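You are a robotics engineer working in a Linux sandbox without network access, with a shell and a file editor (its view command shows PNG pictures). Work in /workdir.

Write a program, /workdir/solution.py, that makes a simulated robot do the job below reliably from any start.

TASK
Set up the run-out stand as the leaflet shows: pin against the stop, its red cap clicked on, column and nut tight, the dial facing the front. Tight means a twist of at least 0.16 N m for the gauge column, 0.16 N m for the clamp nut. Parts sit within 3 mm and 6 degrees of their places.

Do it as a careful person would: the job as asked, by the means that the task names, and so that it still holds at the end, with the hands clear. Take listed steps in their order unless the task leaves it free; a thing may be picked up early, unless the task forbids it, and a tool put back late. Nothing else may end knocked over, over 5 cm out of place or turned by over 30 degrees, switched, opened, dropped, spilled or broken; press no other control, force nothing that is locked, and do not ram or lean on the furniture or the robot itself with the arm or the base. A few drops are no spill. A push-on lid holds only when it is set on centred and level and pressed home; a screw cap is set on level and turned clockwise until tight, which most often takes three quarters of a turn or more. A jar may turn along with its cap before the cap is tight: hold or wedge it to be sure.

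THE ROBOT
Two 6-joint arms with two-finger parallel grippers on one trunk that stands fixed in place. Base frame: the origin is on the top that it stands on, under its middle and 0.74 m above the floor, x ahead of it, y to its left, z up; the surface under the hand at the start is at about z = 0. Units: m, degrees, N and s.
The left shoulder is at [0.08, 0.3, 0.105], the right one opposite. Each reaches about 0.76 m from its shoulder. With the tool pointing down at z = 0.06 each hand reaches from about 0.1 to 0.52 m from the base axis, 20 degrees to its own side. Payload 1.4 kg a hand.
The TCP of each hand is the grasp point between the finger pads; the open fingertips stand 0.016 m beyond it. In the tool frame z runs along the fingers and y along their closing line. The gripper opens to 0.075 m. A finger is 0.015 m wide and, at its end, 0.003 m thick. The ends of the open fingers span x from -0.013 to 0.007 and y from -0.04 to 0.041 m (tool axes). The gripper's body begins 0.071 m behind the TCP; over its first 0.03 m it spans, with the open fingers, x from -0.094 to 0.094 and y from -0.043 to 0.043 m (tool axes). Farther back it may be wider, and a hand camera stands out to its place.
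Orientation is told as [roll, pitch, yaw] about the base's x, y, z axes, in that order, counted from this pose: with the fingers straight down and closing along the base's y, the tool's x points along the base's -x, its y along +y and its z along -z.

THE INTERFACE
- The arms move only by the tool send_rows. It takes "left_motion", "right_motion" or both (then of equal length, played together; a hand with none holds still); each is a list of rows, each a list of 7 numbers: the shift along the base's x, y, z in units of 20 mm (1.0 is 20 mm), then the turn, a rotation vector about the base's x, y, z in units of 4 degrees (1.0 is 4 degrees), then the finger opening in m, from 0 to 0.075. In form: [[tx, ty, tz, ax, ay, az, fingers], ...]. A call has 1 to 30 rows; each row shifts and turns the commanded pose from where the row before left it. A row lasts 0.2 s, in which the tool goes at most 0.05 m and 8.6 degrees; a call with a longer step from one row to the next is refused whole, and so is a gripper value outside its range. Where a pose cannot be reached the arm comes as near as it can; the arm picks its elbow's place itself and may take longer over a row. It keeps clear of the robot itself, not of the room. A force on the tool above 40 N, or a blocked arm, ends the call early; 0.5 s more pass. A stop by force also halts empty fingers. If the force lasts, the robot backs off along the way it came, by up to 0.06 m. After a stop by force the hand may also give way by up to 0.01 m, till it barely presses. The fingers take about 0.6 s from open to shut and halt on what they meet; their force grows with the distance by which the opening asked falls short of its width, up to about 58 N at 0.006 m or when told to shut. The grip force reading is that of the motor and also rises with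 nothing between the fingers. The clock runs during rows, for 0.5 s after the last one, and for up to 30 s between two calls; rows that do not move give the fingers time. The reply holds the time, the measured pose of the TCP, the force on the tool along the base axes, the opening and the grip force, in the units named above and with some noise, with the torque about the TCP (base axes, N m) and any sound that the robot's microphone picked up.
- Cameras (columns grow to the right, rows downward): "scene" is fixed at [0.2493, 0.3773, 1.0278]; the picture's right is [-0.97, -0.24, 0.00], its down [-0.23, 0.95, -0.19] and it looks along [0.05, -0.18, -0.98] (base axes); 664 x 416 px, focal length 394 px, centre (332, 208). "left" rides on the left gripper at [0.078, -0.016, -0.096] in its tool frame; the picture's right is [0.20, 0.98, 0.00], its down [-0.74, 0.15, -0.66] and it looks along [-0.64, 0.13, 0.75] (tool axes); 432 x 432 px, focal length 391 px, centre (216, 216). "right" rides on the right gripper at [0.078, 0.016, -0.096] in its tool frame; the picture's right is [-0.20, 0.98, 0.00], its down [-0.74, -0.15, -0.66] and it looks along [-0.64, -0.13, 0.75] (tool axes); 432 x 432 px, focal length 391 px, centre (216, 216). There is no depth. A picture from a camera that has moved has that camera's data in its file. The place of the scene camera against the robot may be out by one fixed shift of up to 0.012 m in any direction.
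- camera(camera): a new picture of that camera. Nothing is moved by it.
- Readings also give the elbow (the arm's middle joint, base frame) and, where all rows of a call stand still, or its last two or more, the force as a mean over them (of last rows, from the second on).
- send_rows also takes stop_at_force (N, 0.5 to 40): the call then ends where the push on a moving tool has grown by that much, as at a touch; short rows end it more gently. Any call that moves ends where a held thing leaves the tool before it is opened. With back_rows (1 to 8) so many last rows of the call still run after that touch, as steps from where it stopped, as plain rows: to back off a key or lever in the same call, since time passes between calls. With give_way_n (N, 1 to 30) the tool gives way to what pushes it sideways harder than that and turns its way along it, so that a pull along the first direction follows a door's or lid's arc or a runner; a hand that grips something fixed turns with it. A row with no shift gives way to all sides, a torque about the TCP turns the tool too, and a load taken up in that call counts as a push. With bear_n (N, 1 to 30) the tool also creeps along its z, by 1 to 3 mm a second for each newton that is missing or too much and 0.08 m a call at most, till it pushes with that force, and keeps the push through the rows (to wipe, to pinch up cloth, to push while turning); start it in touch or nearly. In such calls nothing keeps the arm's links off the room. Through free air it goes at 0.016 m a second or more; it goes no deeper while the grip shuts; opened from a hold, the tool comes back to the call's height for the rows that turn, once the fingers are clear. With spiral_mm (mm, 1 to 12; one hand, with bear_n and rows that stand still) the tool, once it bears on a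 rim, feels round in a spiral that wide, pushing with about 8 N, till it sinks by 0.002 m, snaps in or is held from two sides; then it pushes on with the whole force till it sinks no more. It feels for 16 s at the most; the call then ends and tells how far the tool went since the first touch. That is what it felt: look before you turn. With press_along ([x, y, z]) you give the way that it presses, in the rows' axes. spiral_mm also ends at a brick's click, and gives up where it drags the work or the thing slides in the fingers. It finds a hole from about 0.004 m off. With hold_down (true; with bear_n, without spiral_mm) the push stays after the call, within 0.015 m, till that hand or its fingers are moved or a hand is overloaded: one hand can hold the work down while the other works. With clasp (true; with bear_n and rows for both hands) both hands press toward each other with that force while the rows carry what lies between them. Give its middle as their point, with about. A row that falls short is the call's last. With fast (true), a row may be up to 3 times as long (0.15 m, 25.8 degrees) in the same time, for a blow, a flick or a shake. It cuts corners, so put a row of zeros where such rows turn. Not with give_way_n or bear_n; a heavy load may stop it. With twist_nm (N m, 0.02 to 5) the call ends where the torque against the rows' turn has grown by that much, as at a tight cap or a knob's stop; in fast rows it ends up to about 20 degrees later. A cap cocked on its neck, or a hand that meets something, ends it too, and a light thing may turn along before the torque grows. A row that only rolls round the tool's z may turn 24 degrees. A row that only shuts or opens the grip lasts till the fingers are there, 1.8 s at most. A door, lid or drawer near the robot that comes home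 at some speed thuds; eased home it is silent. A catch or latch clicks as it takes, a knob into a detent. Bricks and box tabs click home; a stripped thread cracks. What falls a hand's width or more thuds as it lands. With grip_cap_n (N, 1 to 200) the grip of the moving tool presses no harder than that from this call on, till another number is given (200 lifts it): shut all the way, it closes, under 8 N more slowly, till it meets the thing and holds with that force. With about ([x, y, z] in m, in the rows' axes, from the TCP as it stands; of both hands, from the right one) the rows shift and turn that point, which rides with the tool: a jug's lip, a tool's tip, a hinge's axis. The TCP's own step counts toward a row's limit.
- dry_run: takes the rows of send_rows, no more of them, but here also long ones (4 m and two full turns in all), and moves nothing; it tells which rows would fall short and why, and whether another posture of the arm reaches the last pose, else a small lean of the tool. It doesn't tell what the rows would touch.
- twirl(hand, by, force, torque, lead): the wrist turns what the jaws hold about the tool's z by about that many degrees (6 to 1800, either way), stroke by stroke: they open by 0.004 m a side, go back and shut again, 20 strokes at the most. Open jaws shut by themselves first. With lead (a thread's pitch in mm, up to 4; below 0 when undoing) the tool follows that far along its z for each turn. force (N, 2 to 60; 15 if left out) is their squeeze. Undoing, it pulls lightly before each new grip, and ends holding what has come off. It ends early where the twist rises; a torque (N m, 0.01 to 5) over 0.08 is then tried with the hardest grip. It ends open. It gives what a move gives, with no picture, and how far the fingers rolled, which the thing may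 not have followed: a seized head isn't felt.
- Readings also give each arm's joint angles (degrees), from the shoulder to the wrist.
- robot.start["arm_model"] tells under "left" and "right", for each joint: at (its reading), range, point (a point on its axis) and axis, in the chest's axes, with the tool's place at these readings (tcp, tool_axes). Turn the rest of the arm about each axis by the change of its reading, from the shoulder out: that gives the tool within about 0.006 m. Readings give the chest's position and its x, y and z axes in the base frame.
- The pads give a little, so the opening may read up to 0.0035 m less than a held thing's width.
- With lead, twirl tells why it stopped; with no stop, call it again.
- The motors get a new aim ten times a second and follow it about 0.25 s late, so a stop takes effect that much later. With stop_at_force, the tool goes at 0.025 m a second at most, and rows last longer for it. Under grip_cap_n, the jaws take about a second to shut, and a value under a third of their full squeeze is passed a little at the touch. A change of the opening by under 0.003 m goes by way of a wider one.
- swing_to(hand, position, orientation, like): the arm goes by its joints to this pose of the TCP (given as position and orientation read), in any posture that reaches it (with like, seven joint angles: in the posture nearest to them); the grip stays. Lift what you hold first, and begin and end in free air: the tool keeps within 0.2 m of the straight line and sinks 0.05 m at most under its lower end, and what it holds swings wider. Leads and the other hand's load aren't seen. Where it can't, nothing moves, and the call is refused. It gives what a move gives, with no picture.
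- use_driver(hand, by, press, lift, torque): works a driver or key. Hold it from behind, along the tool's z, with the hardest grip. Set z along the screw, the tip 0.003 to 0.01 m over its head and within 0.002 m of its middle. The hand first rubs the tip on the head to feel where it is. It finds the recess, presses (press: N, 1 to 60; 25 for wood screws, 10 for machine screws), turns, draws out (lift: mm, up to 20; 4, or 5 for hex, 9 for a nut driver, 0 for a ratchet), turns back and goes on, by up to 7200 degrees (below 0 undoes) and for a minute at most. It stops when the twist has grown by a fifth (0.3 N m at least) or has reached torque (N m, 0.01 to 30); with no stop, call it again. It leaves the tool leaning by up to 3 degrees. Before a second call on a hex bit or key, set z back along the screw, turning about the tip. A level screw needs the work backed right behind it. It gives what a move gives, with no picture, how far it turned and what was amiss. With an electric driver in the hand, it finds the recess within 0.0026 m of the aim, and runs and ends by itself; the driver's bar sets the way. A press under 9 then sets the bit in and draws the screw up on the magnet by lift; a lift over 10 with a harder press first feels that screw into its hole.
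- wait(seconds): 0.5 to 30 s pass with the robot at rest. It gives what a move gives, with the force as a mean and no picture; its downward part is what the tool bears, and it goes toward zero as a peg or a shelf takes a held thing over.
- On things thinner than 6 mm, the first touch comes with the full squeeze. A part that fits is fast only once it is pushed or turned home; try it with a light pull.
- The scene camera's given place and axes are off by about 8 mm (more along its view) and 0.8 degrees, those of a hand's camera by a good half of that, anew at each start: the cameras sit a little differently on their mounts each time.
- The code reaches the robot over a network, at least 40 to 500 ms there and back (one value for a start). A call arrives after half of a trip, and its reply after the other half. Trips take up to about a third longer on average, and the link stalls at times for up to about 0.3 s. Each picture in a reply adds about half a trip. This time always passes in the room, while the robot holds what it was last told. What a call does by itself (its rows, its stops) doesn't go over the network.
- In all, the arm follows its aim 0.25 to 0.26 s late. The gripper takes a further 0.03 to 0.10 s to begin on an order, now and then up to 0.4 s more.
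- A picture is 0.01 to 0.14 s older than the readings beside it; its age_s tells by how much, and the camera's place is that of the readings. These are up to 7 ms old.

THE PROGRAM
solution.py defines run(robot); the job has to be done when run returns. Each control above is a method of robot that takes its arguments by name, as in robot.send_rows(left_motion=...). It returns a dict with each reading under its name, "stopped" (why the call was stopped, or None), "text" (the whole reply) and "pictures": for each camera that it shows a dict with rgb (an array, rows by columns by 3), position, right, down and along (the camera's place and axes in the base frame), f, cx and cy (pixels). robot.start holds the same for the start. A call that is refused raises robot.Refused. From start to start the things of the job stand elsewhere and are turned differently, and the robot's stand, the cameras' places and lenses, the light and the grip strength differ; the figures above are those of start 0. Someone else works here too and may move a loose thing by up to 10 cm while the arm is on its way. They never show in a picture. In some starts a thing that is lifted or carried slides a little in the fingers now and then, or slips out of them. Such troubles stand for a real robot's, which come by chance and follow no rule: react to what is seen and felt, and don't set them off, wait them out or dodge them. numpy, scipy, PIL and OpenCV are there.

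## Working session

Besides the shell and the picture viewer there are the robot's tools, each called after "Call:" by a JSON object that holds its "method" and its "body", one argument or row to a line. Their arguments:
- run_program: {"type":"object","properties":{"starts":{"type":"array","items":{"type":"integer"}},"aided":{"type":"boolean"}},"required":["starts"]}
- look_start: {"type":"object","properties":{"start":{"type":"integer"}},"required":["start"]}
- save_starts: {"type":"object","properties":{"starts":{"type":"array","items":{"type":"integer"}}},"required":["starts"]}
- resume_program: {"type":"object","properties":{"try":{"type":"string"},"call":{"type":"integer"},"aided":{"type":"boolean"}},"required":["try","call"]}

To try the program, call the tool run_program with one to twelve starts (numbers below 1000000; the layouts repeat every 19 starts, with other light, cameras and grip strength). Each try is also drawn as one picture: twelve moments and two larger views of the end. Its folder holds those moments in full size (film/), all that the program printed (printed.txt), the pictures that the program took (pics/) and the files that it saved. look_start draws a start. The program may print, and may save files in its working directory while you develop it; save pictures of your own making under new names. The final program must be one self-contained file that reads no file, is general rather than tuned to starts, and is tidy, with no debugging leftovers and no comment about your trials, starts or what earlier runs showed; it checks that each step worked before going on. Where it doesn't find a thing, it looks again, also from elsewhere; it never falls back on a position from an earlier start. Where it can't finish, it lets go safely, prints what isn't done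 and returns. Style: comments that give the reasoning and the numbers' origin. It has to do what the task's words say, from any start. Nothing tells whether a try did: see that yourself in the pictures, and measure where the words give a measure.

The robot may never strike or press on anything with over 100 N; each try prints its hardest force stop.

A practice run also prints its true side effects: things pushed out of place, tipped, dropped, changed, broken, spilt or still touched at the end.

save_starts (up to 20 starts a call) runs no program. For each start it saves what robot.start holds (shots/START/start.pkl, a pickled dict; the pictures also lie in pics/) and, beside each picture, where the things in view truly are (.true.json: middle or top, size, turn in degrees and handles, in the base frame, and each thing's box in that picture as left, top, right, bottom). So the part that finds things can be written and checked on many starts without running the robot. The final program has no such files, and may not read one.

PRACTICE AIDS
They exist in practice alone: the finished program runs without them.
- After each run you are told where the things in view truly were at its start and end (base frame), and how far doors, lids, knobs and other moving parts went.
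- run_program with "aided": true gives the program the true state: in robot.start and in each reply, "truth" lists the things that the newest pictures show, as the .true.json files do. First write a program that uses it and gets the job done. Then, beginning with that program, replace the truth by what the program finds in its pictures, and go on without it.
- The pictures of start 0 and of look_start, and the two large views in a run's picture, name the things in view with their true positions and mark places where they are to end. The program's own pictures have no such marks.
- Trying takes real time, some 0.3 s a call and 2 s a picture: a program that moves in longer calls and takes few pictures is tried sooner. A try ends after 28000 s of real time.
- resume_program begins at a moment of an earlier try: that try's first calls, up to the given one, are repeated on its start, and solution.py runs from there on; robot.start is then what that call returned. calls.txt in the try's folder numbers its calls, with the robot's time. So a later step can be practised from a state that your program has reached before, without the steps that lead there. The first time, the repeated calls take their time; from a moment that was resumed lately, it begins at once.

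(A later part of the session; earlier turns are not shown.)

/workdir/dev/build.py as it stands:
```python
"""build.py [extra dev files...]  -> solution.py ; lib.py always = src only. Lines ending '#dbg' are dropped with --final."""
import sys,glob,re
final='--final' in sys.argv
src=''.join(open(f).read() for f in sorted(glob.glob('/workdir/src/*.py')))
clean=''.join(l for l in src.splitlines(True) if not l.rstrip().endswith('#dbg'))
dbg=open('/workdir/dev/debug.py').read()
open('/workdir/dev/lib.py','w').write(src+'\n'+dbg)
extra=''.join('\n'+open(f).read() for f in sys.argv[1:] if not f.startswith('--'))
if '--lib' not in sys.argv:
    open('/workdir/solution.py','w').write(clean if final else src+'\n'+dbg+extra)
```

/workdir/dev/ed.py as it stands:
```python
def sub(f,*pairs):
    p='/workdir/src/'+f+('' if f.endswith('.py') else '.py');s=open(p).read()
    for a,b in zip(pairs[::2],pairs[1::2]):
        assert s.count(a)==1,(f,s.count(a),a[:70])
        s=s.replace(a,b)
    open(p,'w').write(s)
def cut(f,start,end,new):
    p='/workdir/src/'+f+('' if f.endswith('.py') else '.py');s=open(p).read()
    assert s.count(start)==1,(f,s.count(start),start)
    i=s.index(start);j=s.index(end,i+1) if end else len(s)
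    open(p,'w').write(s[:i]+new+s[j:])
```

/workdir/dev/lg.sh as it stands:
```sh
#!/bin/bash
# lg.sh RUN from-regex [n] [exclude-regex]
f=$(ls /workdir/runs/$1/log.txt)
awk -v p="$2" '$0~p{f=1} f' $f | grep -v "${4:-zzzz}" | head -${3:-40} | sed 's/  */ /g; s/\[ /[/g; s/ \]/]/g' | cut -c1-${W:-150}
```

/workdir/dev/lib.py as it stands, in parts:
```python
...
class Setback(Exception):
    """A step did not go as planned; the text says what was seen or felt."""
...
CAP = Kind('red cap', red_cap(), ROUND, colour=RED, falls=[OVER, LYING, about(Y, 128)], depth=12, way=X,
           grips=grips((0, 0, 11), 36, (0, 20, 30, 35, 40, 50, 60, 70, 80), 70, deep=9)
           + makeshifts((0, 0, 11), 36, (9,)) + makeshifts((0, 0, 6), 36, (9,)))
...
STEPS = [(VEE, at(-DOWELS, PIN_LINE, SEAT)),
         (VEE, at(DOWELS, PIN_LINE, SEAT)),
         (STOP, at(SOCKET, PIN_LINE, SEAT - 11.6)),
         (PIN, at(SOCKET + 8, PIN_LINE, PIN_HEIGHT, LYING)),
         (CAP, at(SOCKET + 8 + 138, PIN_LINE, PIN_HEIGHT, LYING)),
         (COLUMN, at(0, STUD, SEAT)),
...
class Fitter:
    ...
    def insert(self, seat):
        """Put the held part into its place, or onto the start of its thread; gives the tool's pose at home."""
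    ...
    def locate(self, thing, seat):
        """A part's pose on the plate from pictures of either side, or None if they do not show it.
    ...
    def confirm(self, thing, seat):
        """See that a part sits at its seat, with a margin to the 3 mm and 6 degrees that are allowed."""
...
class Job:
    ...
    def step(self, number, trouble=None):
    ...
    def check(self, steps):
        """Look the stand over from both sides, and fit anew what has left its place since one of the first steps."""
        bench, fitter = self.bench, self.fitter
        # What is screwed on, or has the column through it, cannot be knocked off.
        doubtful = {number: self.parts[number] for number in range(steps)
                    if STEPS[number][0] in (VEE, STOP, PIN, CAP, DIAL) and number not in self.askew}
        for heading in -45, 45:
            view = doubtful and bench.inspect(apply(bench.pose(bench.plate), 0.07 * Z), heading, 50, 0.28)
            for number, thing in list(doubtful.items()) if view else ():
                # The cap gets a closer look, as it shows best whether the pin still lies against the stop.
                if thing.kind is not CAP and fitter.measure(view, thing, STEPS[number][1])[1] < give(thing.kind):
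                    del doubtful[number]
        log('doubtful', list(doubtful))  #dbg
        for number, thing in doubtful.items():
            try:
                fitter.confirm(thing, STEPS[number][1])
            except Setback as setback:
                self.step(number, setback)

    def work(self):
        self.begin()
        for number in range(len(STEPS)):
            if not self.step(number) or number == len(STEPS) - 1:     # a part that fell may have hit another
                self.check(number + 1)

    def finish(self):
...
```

```bash
cd /workdir; sed -n 440,620p src/h_fitter.py
```

```text
        for attempt in range(4):
            home, way = self.line_up(seat, kind.depth + 0.004)
            self.exit, pose = shifted(home, (kind.depth + 0.008) * way), home @ bench.hold
            short = self.slide(home, way, kind.depth, 15, enough)
            if short > enough:
                short = seen_short()
            if short > max(enough, 0.004) and attempt % 2:      # sight has failed twice: feel for the hole
                hand.line(hand.tool)
                hand.send([hand.aim] * 3, bear_n=10, spiral_mm=3, press_along=(-way).tolist())
                home = shifted(hand.tool, -((hand.tool @ bench.hold - pose)[:3, 3] @ way) * way)
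                self.slide(home, way, kind.depth, 15, enough)
                short = seen_short()
            log('  insert', kind.name, attempt, 'short %.1f' % (short / MM), hand.snapped)  #dbg
            if short < enough + 0.0005:
                return pose @ inv(bench.hold)
            hand.line(hand.tool)
            self.exit = shifted(hand.tool, max(0.004, kind.depth + 0.008 - short) * way)
            self.withdraw()
        raise Setback('the %s does not go into its place' % kind.name)

    def click_on(self, seat):
        """Push the cap over the pin's end until it snaps.

        The camera looks down on it and so tells its height worst; that is tried out in steps of the chamfer's width.
        """
        hand, depth = self.hand, CAP.depth
        for steps in (0, 1, -1), (-2, 2, 0, -3):
            seen, way = self.line_up(seat, depth + 0.004)
            for step in steps:
                home = shifted(seen, (0.0007 + 0.0025 * step) * Z)      # the hand sinks a little as it advances
                self.exit = shifted(home, (depth + 0.008) * way)
                hand.settle(shifted(home, (depth + 0.003) * way), self.bench.hold[:3, 3])
                # A hard push against the pin's face would only lever the stop out of its socket.
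                entered = self.slide(home, way, depth, 10, 0.003) < 0.003
                if entered and not hand.snapped:        # it snaps at about 15 N; till then the arm bends
                    self.slide(home, way, 0, 25, -0.012)
                log('  insert red cap', step, entered, hand.snapped)  #dbg
                if hand.snapped:
                    self.capped = True
                    return
                hand.line(shifted(hand.tool, 0.004 * way))
                if entered:
                    raise Setback('the cap does not click')
        raise Setback('the cap does not go over the pin')

    def push_home(self, out):
        """Push the capped pin, which has slid that far out, back against the stop with the shut fingertips."""
        bench, hand = self.bench, self.hand
        face = bench.pose(bench.plate) @ dict(STEPS)[CAP] @ frame(p=2 * CAP.middle)
        tips = np.array([face @ turn @ frame(about(Y, tilt) @ DOWN) @ at(0, 0, -FINGER[0, 0])
                         for turn in CAP.turns for tilt in (-60, -45, -30, 30, 45, 60)])
        first, last = shifted(tips, (out + 0.008) * face[:3, 2]), shifted(tips, -0.002 * face[:3, 2])     # more would tilt the stop
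        space = bench.space(0, but=[thing for thing in bench.things if thing.kind in (PIN, CAP)])
        costs = space.cost(np.stack([first @ BACK, first, last], 1)) + abs(self.survey.motor_joints(last)[:, 4:]).sum(1)
        for i in [i for i in np.argsort(costs)[:8] if costs[i] < np.inf]:
            space, hand.opening = bench.space(), 0
            if space.go(first[i] @ BACK, then=[last[i]]):
                log('  push home %.1f' % (out / MM), show(inv(face) @ last[i]))  #dbg
                self.exit = first[i] @ BACK
                hand.settle(first[i], within=0.001)
                hand.line(last[i], 0.002)
                log('   pushed', hand.force)  #dbg
                hand.line(first[i], 0.003)
                return self.withdraw()

    def screw(self, axis):
        """Turn the held part clockwise about the z of its seat, stroke by stroke, until it is tight."""
        bench, hand, thing, hold, width = self.bench, self.hand, self.bench.held, self.bench.hold, self.hand.width

        def tool(degrees, level):
            return axis @ frame(about(Z, degrees), level * Z) @ inv(hold)

        def arc(start, end, level, lead=0.0):
            turns = np.linspace(start, end, 2 + int(abs(end - start) / 7))[1:]
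            return self.survey.motor_joints(np.array([tool(a, level + lead * (a - start) / 360) for a in turns]))

        level, steps = apply(inv(axis), apply(hand.tool, hold[:3, 3]))[2], np.arange(6, self.STROKE + 1, 6)
        space = bench.space(width + PLAY, False, [thing])
        forth, back = (np.cumprod(space.cost(np.array([[tool(sense * a, level), tool(sense * a, 0)] for a in steps])) < 2.5).sum() * 6
                       for sense in (-1, 1))
        while forth > 0 and hand.objection(arc(0, -forth, level)):
            forth -= 12
        back = min(back, self.STROKE - forth)
        while back > 0 and hand.objection(arc(0, back, level)):
            back -= 12
        log('  strokes', forth, back, 'level %.1f' % (level / MM))  #dbg
        start, total, press, stopped, tight = 0, 0, 0.003, '', False
        while not tight and total < 10 * 360 and forth + back > 40:     # neither thread has more than six turns
            try:
                before, twist = stopped, self.TWIST[thing.kind]
                stopped = hand.follow(arc(start, -forth, level - press, self.PITCH), twist_nm=twist) or ''
                now = inv(axis) @ hand.tool @ hold
                turned = (start - bearing(now[:3, 0]) + 30) % 360 - 30
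                # Friction in the wrist stops a stroke now and then. At the seat the stop comes again at once
                # with the next grip, and the part holds against the hand as that eases back.
                tight = 'torque' in before and 'torque' in stopped and turned < 28 and hand.moment[2] < -0.12
                log('   stroke', stopped[:60], 'turned %.0f' % turned, show(now), hand.force, hand.moment)  #dbg
            finally:        # what is on its thread cannot be drawn out
                self.open(0.014)
            hand.resume()
            level, press, total = max(0, level - self.PITCH * turned / 360), 0.0015, total + max(turned, 60)
            hand.must(arc(start - turned, 0 if tight else back, level))
            self.exit, start = hand.tool @ BACK, back
            if not tight:
                hand.settle(tool(start, level), hold[:3, 3], 0.001, 2)
                self.close(thing, width)
                bench.held = thing
        if not tight:
            self.open()
            raise Setback('the %s does not get tight' % thing.kind.name)

    def measure(self, view, thing, seat):
        """The match of a part that should be at a seat, with its pose on the plate, and how far off that looks."""
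        kind = thing.kind
        plate = inv(self.survey.camera(view.q)) @ self.plate_here(view, SWINGING)
        match = view.match(kind.shape, plate @ seat, leeway(kind, seat), self.bench.screens(view, [thing]))
        if match: log('  seat', kind.name, 'score %.2f len %d' % (match.score, match.length), 'off %.1f' % (view.apart(kind.shape, plate @ seat, match.pose) / MM), six(offset(plate @ seat, match.pose)), snap('seat', view, [(kind.shape, match.pose)]))  #dbg
        if match and match.score > self.bench.SURE:
            return match._replace(pose=inv(plate) @ match.pose), view.apart(kind.shape, plate @ seat, match.pose)
        return None, np.inf

    def locate(self, thing, seat):
        """A part's pose on the plate from pictures of either side, or None if they do not show it.

        For a part without play it is enough that one picture shows it at its seat.
        """
        bench, kind = self.bench, thing.kind
        weight, pulls, firm = np.linalg.inv(leeway(kind, seat)), [], kind not in (*SWINGING, CAP)
        for heading in [None] * (firm and kind not in SCREWED) + [-45, 45]:      # from above, a height does not show
            middle = apply(bench.pose(bench.plate) @ seat, kind.middle)
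            view = self.hand.look() if heading is None else bench.inspect(middle, heading, 55, 0.19 + kind.radius)
            match, off = self.measure(view, thing, seat) if view else (None, np.inf)
            if firm and off < give(kind):
                return seat
            if match and heading:
                soften = np.linalg.inv(np.eye(6) + match.H @ doubt(0.5, 0.4))      # the plate is only seen so well
                weight = weight + soften @ match.H
                pulls.append(soften @ (match.b + match.H @ offset(seat, match.pose)))
        if pulls: log('  located', kind.name, len(pulls), six(np.linalg.solve(weight, sum(pulls))), judge_one(bench, kind), [t[1] for k in SCREWED for t in true(k) or []])  #dbg
        return nudge(seat, np.linalg.solve(weight, sum(pulls))) if pulls else None

    def confirm(self, thing, seat):
        """See that a part sits at its seat, with a margin to the 3 mm and 6 degrees that are allowed."""
        bench, kind, seen = self.bench, thing.kind, self.locate(thing, seat)
        if kind is CAP and seen is not None and seen[0, 3] - seat[0, 3] > 0.0014:
            self.push_home(seen[0, 3] - seat[0, 3])
            seen = self.locate(thing, seat)
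        if seen is None:
            thing.seat = None
            raise Missing(thing)
        # The dial leans by some degrees in its hole whatever is done, which leaves less for a turn about its stem.
        shift, swing = (seen - seat)[:3] @ [*kind.middle, 1], np.linalg.norm(offset(seat, seen)[3:] * [1, 1, 1 + (kind is DIAL)])
        # Nothing lies deeper than its seat, and the pin no farther in than the stop lets it.
        shift = np.linalg.norm([max(0, shift[0]) if kind is CAP else shift[0], shift[1], max(0, shift[2])])
        if kind is ARM and shift < 0.006:       # its play is centred later, with the dial
            thing.seat = seen
        elif shift < (0.0018 if kind is DIAL else 0.0025) and swing < 5.5 * DEG:
            thing.seat = seat
        else:
            bench.enter(thing, bench.pose(bench.plate) @ seen, doubt(1, 1.5))
            raise Setback('the %s does not sit right' % kind.name)

    def centre(self, goal):
        """Swing the gauge arm by the dial in it until it looks straight, and let go with the tool at a pose.

        The wrist is so soft that it takes a slowly growing push to overcome the arm's friction.
        """
        bench, hand, arm = self.bench, self.hand, self.bench.gauge_arm()
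        stem, along = apply(bench.hold, 0.032 * Z), bench.pose(bench.plate)[:3, 0]      # where it sits in the hole
        goal, force = shifted(goal, (hand.tool - goal)[2, 3] * Z), 0.0
        for _ in range(20):
            hand.press(goal, stem, force * along)
            match, _ = self.measure(hand.look(), arm, arm.seat)
            # Where the camera does not show the arm, the readings have to do; they miss a dial that tilts in its hole.
            off = apply(match.pose, ARM_FRONT)[0] if match else (apply(hand.tool, stem) - apply(goal, stem)) @ along
            arm.seat = at(0, STUD, 0, about(Z, off / MM / (STUD - PIN_LINE) / DEG)) @ at(0, -STUD) @ dict(STEPS)[ARM]
            log('     centre %.2f off %.1f' % (force, off / MM), bool(match), six(difference(goal, hand.tool)), hand.force, judge_one(bench, ARM))  #dbg
            if abs(off) < 0.0007 or abs(force) > 10:
                break
            force -= np.sign(off) * np.clip(250 * abs(off), 0.4, 1)     # a newton moves the hand by 2 mm at the most
```

```bash
cd /workdir; sed -n 620,689p src/h_fitter.py; sed -n 1,60p src/h_fitter.py; grep -n "PLAY" src/*.py | head -30
```

```text
            force -= np.sign(off) * np.clip(250 * abs(off), 0.4, 1)     # a newton moves the hand by 2 mm at the most
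        hand.line(goal, 0.002)
        self.open()

    def goal(self, kind, seat):
        plate = self.bench.pose(self.bench.plate)
        return Place(plate @ seat, plate[:3, :3] @ kind.way, kind.depth)

    def put_away(self, seat):
        """Lay the held part down where it can be taken anew."""
        thing = self.bench.held
        planner = Planner(self.bench, thing, thing.kind.grips)
        self.set_down(planner.rests(planner.setting(self.goal(thing.kind, seat)), False)[0])

    def take(self, thing, goal):
        """Get a part into the hand, with a grip that serves at its place; False if it was finished where it sat."""
        bench, hand, kind = self.bench, self.hand, thing.kind
        for _ in range(6):
            start, away = Place(bench.pose(thing), Z, bench.sunk(thing)), difference(goal.pose, bench.pose(thing))[:3]
            along = away @ goal.way
            partly_in = np.linalg.norm(away - along * goal.way) < 0.012 and -0.006 < along < goal.depth + 0.004
            if partly_in:
                start = Place(start.pose, goal.way, goal.depth - along)
            rests, picks = Planner(bench, thing, kind.grips).first_leg(start, goal)
            self.grasp(thing, picks, (start.depth + HOVER) * start.way)
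            gripped = hand.tool
            if partly_in and kind in SCREWED and self.slide(shifted(gripped, 0.008 * Z), -Z) > 0.003:       # a light pull
                hand.line(gripped)
                self.screw(frame(about(Z, bearing(bench.pose(thing)[:3, 0])), [*bench.pose(thing)[:2, 3], goal.pose[2, 3]]))
                return False
            if partly_in and kind is DIAL and along < 0.003 and alike(kind, start.pose, goal.pose, 0.022):
                self.centre(goal.pose @ inv(bench.hold))
                return False
            if start.depth and not partly_in:
                self.draw_out(start.depth)
            self.withdraw()
            if kind is ROD and start.depth:     # close over its hole, the rim would be taken for its foot
                bench.space().go(shifted(hand.tool, 0.03 * Z))
            self.check_hold(hand.look())
            if rests == []:
                return True
            self.set_down(bench.rests(thing) if rests is None else rests)
        raise Setback('no grip serves for the ' + kind.name)

    def fit(self, thing, seat):
        """Get a part to its seat, from wherever it lies or from the hand."""
        bench, hand, kind = self.bench, self.hand, thing.kind
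        if kind is DIAL and not bench.held:     # the nut has dragged the gauge arm round
            arm = bench.gauge_arm()
            seen = self.locate(arm, arm.seat)
            arm.seat = arm.seat if seen is None else seen
        out, *across = (inv(bench.pose(bench.plate)) @ bench.pose(thing) - seat)[:3, 3]
        if self.capped and kind in (PIN, CAP) and not bench.held and -0.004 < out < 0.04 and np.hypot(*across) < 0.005:
            self.push_home(max(out, 0))
        elif bench.held or self.take(thing, self.goal(kind, seat)):
            # The pin comes down clear of the stop, the dial where the gauge arm's hole is; then they are moved across.
            aside = bench.swing() if kind is DIAL else 0.003 * (kind is PIN)
            seat = seat @ self.bring([self.goal(kind, shifted(seat, aside * X))], True)[1]
            home = self.click_on(seat) if kind is CAP else self.insert(shifted(seat, aside * X))
            along = bench.pose(bench.plate)[:3, 0]
            if kind in SCREWED:
                self.screw(home @ bench.hold)
            elif kind is DIAL:
                self.centre(shifted(home, -aside * along))
            else:
                if kind is PIN:
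                    self.slide(shifted(hand.tool, -aside * along), along, 0, 5, -0.006)
                self.open()
        self.withdraw()
        self.confirm(thing, seat)


# ---------------------------------------------------------------- picking up and fitting

BACK = at(0, 0, -45)        # from here the camera sees a part just beyond the fingertips
PLAY = 0.02                 # how much wider than a part the fingers come to it
HOVER = 0.014               # the gap at which a part is first held over its place


def leeway(kind, seat):
    """The covariance of where a fitted part may be."""
    swing = carried(at(0, -STUD) @ seat)[:, 5] * 3 * DEG * (kind in SWINGING)
    return in_axes(doubt(1 + 2.5 * kind.way, 2), seat[:3, :3]) + np.outer(swing, swing)


def give(kind):
    """How far off a fitted part may look. Those in a socket can only lean a little, or else stand 6 mm too high."""
    return 0.003 if kind in (VEE, STOP, ROD, SLEEVE) else 0.002


class Planner:
    """Finds grips that serve at both ends of a carry, and rests for a change of grip where there are none."""
    REGRIP = 5.0        # the cost of one more carry

    def __init__(self, bench, thing, grips):
        self.bench, self.thing, self.kind, self.grips = bench, thing, thing.kind, grips
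        self.poses, self.widths, self.liking = map(np.array, zip(*grips))
        self.space = functools.cache(lambda gap: bench.space(min(gap, OPEN), False, [thing]))

    def access(self, place, play, through=True):
        """For each grip and each turn of the part, what it costs to have the hand on it at a place.

        With through, the way in and out counts too, and whether the camera sees the part from there.
        """
        poses = place.pose @ self.kind.turns @ self.poses[:, None]
        costs, out = np.full(poses.shape[:2], np.inf), (place.depth + HOVER) * place.way
        level = 0.75 if self.kind is ARM else 0.6       # how far the closing line may be from level, as a sine
        for width in set(self.widths):
            space = self.space(width + play)
            ok = (self.widths == width)[:, None] & (poses[..., 2, 2] < 0.1) & (abs(poses[..., 2, 1]) < level)
            costs[ok] = space.cost(poses[ok][:, None])
            ok &= costs < np.inf
            if through and ok.any():
                T, survey = poses[ok], self.bench.survey
                costs[ok] += space.cost(np.stack([shifted(T, out / 2), shifted(T, out), T @ at(0, 0, -22), T @ BACK], 1))
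                costs[ok] += 1.5 * space.obstacles.hides(T[:, :3, 3], (T @ BACK @ survey.mount)[:, :3, 3])
                costs[ok] += 0.3 * abs(survey.motor_joints(T)[:, 4:]).sum(1)
        return costs

    def seating(self, goal):
        """The same for the part's final place; what is screwed on needs room for a long clockwise stroke."""
        costs = self.access(goal, PLAY / 2)
        if self.kind in SCREWED:
            free = self.access(goal, PLAY, False) < 2
            run = np.cumprod([np.roll(free, steps, 1) for steps in range(12)], 0).sum(0)
            costs += np.where(run > 3, 0.7 * (12 - run), np.inf)
        return costs

    def releases(self, rest):
        """The poses in which a part may be let go to come to a rest: just so, a little higher, or leaning."""
src/c_arm.py:81:    PLAY = 0.12 * DEG       # what stays unexplained in each joint from one posture to the next
src/c_arm.py:124:        play = joints @ joints.T * self.PLAY ** 2 + doubt(0.2, 0.15)
src/h_fitter.py:6:PLAY = 0.02                 # how much wider than a part the fingers come to it
src/h_fitter.py:52:        costs = self.access(goal, PLAY / 2)
src/h_fitter.py:54:            free = self.access(goal, PLAY, False) < 2
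src/h_fitter.py:85:        holds = np.array([self.access(rest, PLAY).min(1) for rest in rests]).reshape(len(rests), len(self.grips))
src/h_fitter.py:91:                    puts[i] = np.min([self.access(place, PLAY / 2).min(1) + place.cost for place in self.releases(rests[i])], 0)
src/h_fitter.py:105:        plays, setting = (PLAY, 0.35 * PLAY), self.setting(goal)
src/h_fitter.py:106:        taking = np.array([self.access(start, play) + 3 * (play < PLAY) for play in plays])
src/h_fitter.py:155:                grips = min(np.exp(-self.access(Place(track[-1]), PLAY).min(1) / 3).sum() for track in tracks)
src/h_fitter.py:234:    def open(self, play=PLAY / 2):
src/h_fitter.py:338:        costs = [(planner.seating(place) if final else planner.access(place, PLAY / 2))[0] + place.cost for place in places]
src/h_fitter.py:518:        space = bench.space(width + PLAY, False, [thing])
src/i_job.py:46:            hand.grip(width + PLAY / 2)
```

```bash
cd /workdir; python - <<'E'
import sys; sys.path.insert(0,'dev')
from ed import *
sub('h_fitter','''        """See that a part sits at its seat, with a margin to the 3 mm and 6 degrees that are allowed."""
        bench, kind, seen = self.bench, thing.kind, self.locate(thing, seat)
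        if kind is CAP and seen is not None and seen[0, 3] - seat[0, 3] > 0.0014:
''','''        """See that a part sits at its seat, with a margin to the 3 mm and 6 degrees that are allowed.

        False if it took a push to get it there.
        """
        bench, kind, seen = self.bench, thing.kind, self.locate(thing, seat)
        slid = kind is CAP and seen is not None and seen[0, 3] - seat[0, 3] > 0.0014
        if slid:
''','''            raise Setback('the %s does not sit right' % kind.name)
''','''            raise Setback('the %s does not sit right' % kind.name)
        return not slid
''')
sub('i_job','''        """Look the stand over from both sides, and fit anew what has left its place since one of the first steps."""
        bench, fitter = self.bench, self.fitter
''','''        """Look the stand over from both sides, and fit anew what has left its place since one of the first steps.

        True if nothing had to be touched.
        """
        bench, fitter, untouched = self.bench, self.fitter, True
''','''                fitter.confirm(thing, STEPS[number][1])
            except Setback as setback:
                self.step(number, setback)
''','''                untouched &= fitter.confirm(thing, STEPS[number][1])
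            except Setback as setback:
                untouched = False
                self.step(number, setback)
        return untouched
''','''            if not self.step(number) or number == len(STEPS) - 1:     # a part that fell may have hit another
                self.check(number + 1)
''','''            if not self.step(number) and number < len(STEPS) - 1:       # a part that fell may have hit another
                self.check(number + 1)
        for _ in range(3):      # the dial rests on the pin, so putting one right may shift the other
            if self.check(len(STEPS)):
                break
''')
E
python dev/build.py; cat dev/screwsum.py; python dev/screwsum.py 'runs/03[23]_*'; W=200 dev/lg.sh 033_start44 'strokes' 22
```

```text
import re,sys,glob
for f in sorted(sum([glob.glob(p+'/log.txt') for p in sys.argv[1:]],[])):
    out=[];tot=0;k=''
    def flush():
        global out,tot
        if out or tot: print(f.split('/')[1],k,lev,'total %.2f'%(tot/360),' '.join(out))
        out=[];tot=0
    for l in open(f):
        if 'STEP' in l: flush();k=l.split()[-3 if l.split()[-1].startswith('t=') and len(l.split())<8 else 0];k='nut' if 'clamp nut' in l else 'col'
        if 'strokes' in l: lev=l.split()[-1];n=0
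        m=re.search(r'stroke (.*)turned (\S+) \[([^\]]*)\] \[[^\]]*\] \[([^\]]*)\] \[([^\]]*)\]',l)
        if m:
            tot+=float(m[2]);r=re.search(r'row (\d+)',m[1])
            if m[1].strip(): out.append('[%.2f r%s t%s Mz %s]'%(tot/360,r and r[1],m[2],m[5].split()[2]))
    flush()
032_start22 col 4.8 total 4.02 [3.98 r10 t56 Mz -0.2] [4.02 r3 t14 Mz -0.17]
032_start22 nut 4.4 total 5.27 [3.89 r10 t58 Mz 0.18] [5.26 r7 t32 Mz -0.33] [5.27 r3 t4 Mz -0.32]
032_start24 col 3.4 total 4.05 [4.00 r10 t60 Mz -0.15] [4.05 r4 t17 Mz -0.15]
032_start24 nut 5.2 total 5.26 [4.89 r9 t50 Mz -0.03] [5.25 r20 t129 Mz -0.14] [5.26 r3 t5 Mz -0.32]
032_start27 col 3.9 total 4.02 [3.98 r9 t54 Mz -0.22] [4.02 r3 t14 Mz -0.29]
032_start27 nut 5.2 total 5.24 [4.04 r12 t67 Mz -0.07] [5.22 r5 t24 Mz -0.32] [5.24 r3 t7 Mz -0.33]
032_start28 col 4.0 total 4.02 [4.00 r9 t51 Mz -0.14] [4.02 r3 t7 Mz -0.26]
032_start28 nut 4.8 total 5.26 [5.25 r23 t147 Mz -0.32] [5.26 r3 t4 Mz -0.33]
032_start29 col 4.5 total 0.48 
032_start29 col 4.0 total 4.01 [3.99 r11 t65 Mz -0.22] [4.01 r3 t4 Mz -0.26]
032_start29 nut 5.8 total 5.26 [5.25 r18 t116 Mz -0.31] [5.26 r3 t3 Mz -0.34]
032_start31 col 3.6 total 4.01 [4.00 r11 t66 Mz -0.17] [4.01 r3 t5 Mz -0.24]
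032_start31 nut 3.6 total 5.29 [5.27 r12 t76 Mz -0.22] [5.29 r3 t8 Mz -0.32]
032_start33 col 3.7 total 4.01 [3.99 r9 t52 Mz -0.33] [4.01 r3 t8 Mz -0.34]
032_start33 nut 4.6 total 5.26 [5.23 r17 t108 Mz -0.26] [5.26 r3 t9 Mz -0.12] [5.26 r3 t2 Mz -0.22]
032_start34 col 5.1 total 4.06 [4.04 r11 t68 Mz -0.15] [4.06 r3 t4 Mz -0.31]
032_start34 nut 5.6 total 5.26 [5.25 r22 t137 Mz 0.09] [5.26 r3 t2 Mz -0.34]
032_start36 col 3.7 total 4.03 [3.99 r10 t58 Mz -0.21] [4.03 r3 t14 Mz -0.2]
032_start36 nut 6.0 total 5.28 [4.48 r6 t25 Mz -0.11] [5.27 r20 t125 Mz -0.34] [5.28 r3 t3 Mz -0.26]
032_start37 col 2.6 total 4.03 [4.00 r9 t53 Mz -0.19] [4.03 r3 t10 Mz -0.22]
032_start38 col 3.4 total 4.00 [3.97 r3 t9 Mz -0.17] [4.00 r3 t11 Mz -0.24]
032_start38 nut 5.7 total 5.26 [4.14 r6 t25 Mz -0.02] [5.22 r17 t105 Mz -0.3] [5.25 r3 t8 Mz -0.07] [5.26 r3 t5 Mz -0.33]
032_start39 col 3.0 total 3.98 [3.96 r8 t49 Mz -0.2] [3.98 r3 t5 Mz -0.31]
032_start39 nut 5.2 total 5.26 [5.25 r13 t83 Mz -0.27] [5.26 r3 t4 Mz -0.3]
033_start37 col 2.1 total 4.02 [4.00 r9 t51 Mz -0.23] [4.02 r3 t8 Mz -0.23]
033_start37 nut 4.7 total 5.28 [5.27 r17 t106 Mz -0.09] [5.28 r3 t2 Mz -0.3]
033_start40 col 2.8 total 3.99 [3.97 r8 t46 Mz -0.22] [3.99 r3 t6 Mz -0.24]
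033_start40 nut 4.4 total 5.26 [5.25 r12 t73 Mz -0.28] [5.26 r3 t4 Mz -0.32]
033_start41 col 4.0 total 3.99 [3.96 r9 t54 Mz -0.21] [3.99 r3 t11 Mz -0.19]
033_start41 nut 4.6 total 5.26 [5.25 r15 t96 Mz -0.26] [5.26 r3 t3 Mz -0.34]
033_start42 col 3.9 total 4.00 [3.98 r9 t51 Mz -0.17] [4.00 r3 t7 Mz -0.18]
033_start42 nut 5.0 total 5.27 [5.25 r12 t73 Mz -0.31] [5.27 r3 t6 Mz -0.29]
033_start43 col 2.9 total 4.02 [3.99 r9 t56 Mz -0.24] [4.02 r4 t12 Mz -0.27]
033_start43 nut 5.2 total 5.27 [5.26 r17 t104 Mz -0.1] [5.27 r3 t2 Mz -0.2]
033_start44 col 4.1 total 4.21 [3.98 r7 t42 Mz -0.16] [4.19 r13 t76 Mz -0.18] [4.21 r3 t6 Mz -0.13]
033_start44 nut 4.1 total 5.28 [4.35 r8 t35 Mz -0.05] [5.26 r20 t127 Mz -0.29] [5.28 r3 t4 Mz -0.3]
033_start45 col 2.7 total 3.99 [3.98 r8 t46 Mz -0.16] [3.99 r3 t5 Mz -0.2]
033_start45 nut 5.2 total 5.19 [4.08 r8 t40 Mz -0.06] [5.17 r5 t27 Mz -0.24] [5.19 r3 t10 Mz -0.27]
033_start46 col 3.8 total 4.00 [3.97 r9 t55 Mz -0.2] [4.00 r3 t12 Mz -0.21]
033_start46 nut 4.8 total 5.27 [5.26 r19 t121 Mz -0.03] [5.27 r3 t3 Mz -0.35]
033_start47 col 4.5 total 4.01 [3.99 r9 t52 Mz -0.29] [4.01 r3 t9 Mz -0.31]
033_start47 nut 5.6 total 5.26 [5.23 r3 t7 Mz -0.34] [5.26 r3 t10 Mz -0.3]
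033_start49 col 3.0 total 4.03 [3.99 r10 t58 Mz -0.16] [4.03 r3 t14 Mz -0.2]
033_start49 nut 4.7 total 4.59 [3.38 r4 t8 Mz -0.04] [3.41 r4 t10 Mz 0.02] [3.94 r30 t193 Mz -0.03] [3.97 r4 t10 Mz 0.] [4.00 r4 t11 Mz -0.02] [4.03 r4 t11 Mz -0.06]
033_start49 nut -1.9 total 0.49 [0.48 r9 t54 Mz -0.35] [0.49 r3 t6 Mz -0.32]
033_start56 col 3.8 total 4.02 [3.99 r9 t53 Mz -0.25] [4.02 r4 t9 Mz -0.25]
033_start56 nut 5.2 total 5.27 [5.26 r18 t109 Mz 0.12] [5.27 r3 t3 Mz -0.32]
033_start75 col 3.1 total 4.01 [3.99 r8 t48 Mz -0.29] [4.01 r3 t6 Mz -0.29]
033_start75 nut 4.5 total 5.28 [5.26 r17 t106 Mz -0.26] [5.28 r3 t6 Mz -0.34]
[934] strokes 180 24 level 4.1
[944] stroke turned 179 [1.7 -0.7 3.3] [0.8 0.5 -178.6] [-0.5 -1.5 7.] [0.02 0.11 0.03]
[962] stroke turned 202 [2.5 -0.4 3.] [0.5 0.3 -178.4] [0.5 0.1 -0.8] [-0.07 -0.11 0.02]
[980] stroke turned 203 [1.5 -1. 1.8] [0.3 0.4 -178.5] [1.3 0. 1.1] [-0.11 -0.07 0.05]
[1001] stroke turned 202 [2.8 -0.6 1.1] [0.5 0.2 -178.3] [1. 0.5 1.4] [-0.07 -0.09 0.03]
[1022] stroke turned 202 [1.5 -0.9 -0.3] [0.8 0.3 -178.4] [1.6 -0.6 0.1] [0.01 0.16 0.03]
[1047] stroke turned 202 [1.6 -0.8 -0.8] [0.4 0.2 -178.2] [1.6 0.5 1.3] [-0.12 0.04 0.01]
[1069] stroke turned 202 [1.8 -0.7 -1.2] [0.5 0. -177.8] [0.4 -0.5 2.6] [-0.09 -0.01 0.03]
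[1086] KEYS {'stopped in row 7 (left hand)': 'the torque grew by the amount asked; the commanded pose is now the measured one'}
[1086] STOP stopped in row 7 (left hand): the torque grew by the amount asked; the commanded pose is now the measured one [1.9 0.6 3.1] 0.0151
[1086] stroke stopped in row 7 (left hand): the torque grew by the amount turned 42 [0.4 0.2 0.2] [-0.1 -0.2 -18.3] [1.9 0.6 3.1] [-0.11 -0.02 -0.16]
[1099] KEYS {'stopped in row 13 (left hand)': 'the torque grew by the amount asked; the commanded pose is now the measured one'}
[1099] STOP stopped in row 13 (left hand): the torque grew by the amount asked; the commanded pose is now the measured one [2.1 1.4 2.2] 0.0152
[1099] stroke stopped in row 13 (left hand): the torque grew by the amount turned 76 [0.4 1. -0.4] [0.3 -0.1 -52.3] [2.1 1.4 2.2] [-0.17 0.13 -0.18]
[1110] KEYS {'stopped in row 3 (left hand)': 'the torque grew by the amount asked; the commanded pose is now the measured one'}
[1110] STOP stopped in row 3 (left hand): the torque grew by the amount asked; the commanded pose is now the measured one [1.7 1.2 2.4] 0.0151
[1110] stroke stopped in row 3 (left hand): the torque grew by the amount turned 6 [-0.6 -0.1 0.] [-0.1 0. 18.3] [1.7 1.2 2.4] [-0.07 0. -0.13]
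[1121] plate score 0.80 len 377 [-0.85 0.75 -0.05 0.53 -0.28 0.11] 97
[1121] tempered [-1. 0.48 -0.01 0.27 -0.08 0.11]
[1121] seat gauge column score 0.75 len 192 off 0.7 [-0.27 -0.03 0.03 0.82 -0.08 0.01] 98
[1121] STEP 6 height sleeve t=654
[1122] plan height sleeve direct 1.5
```

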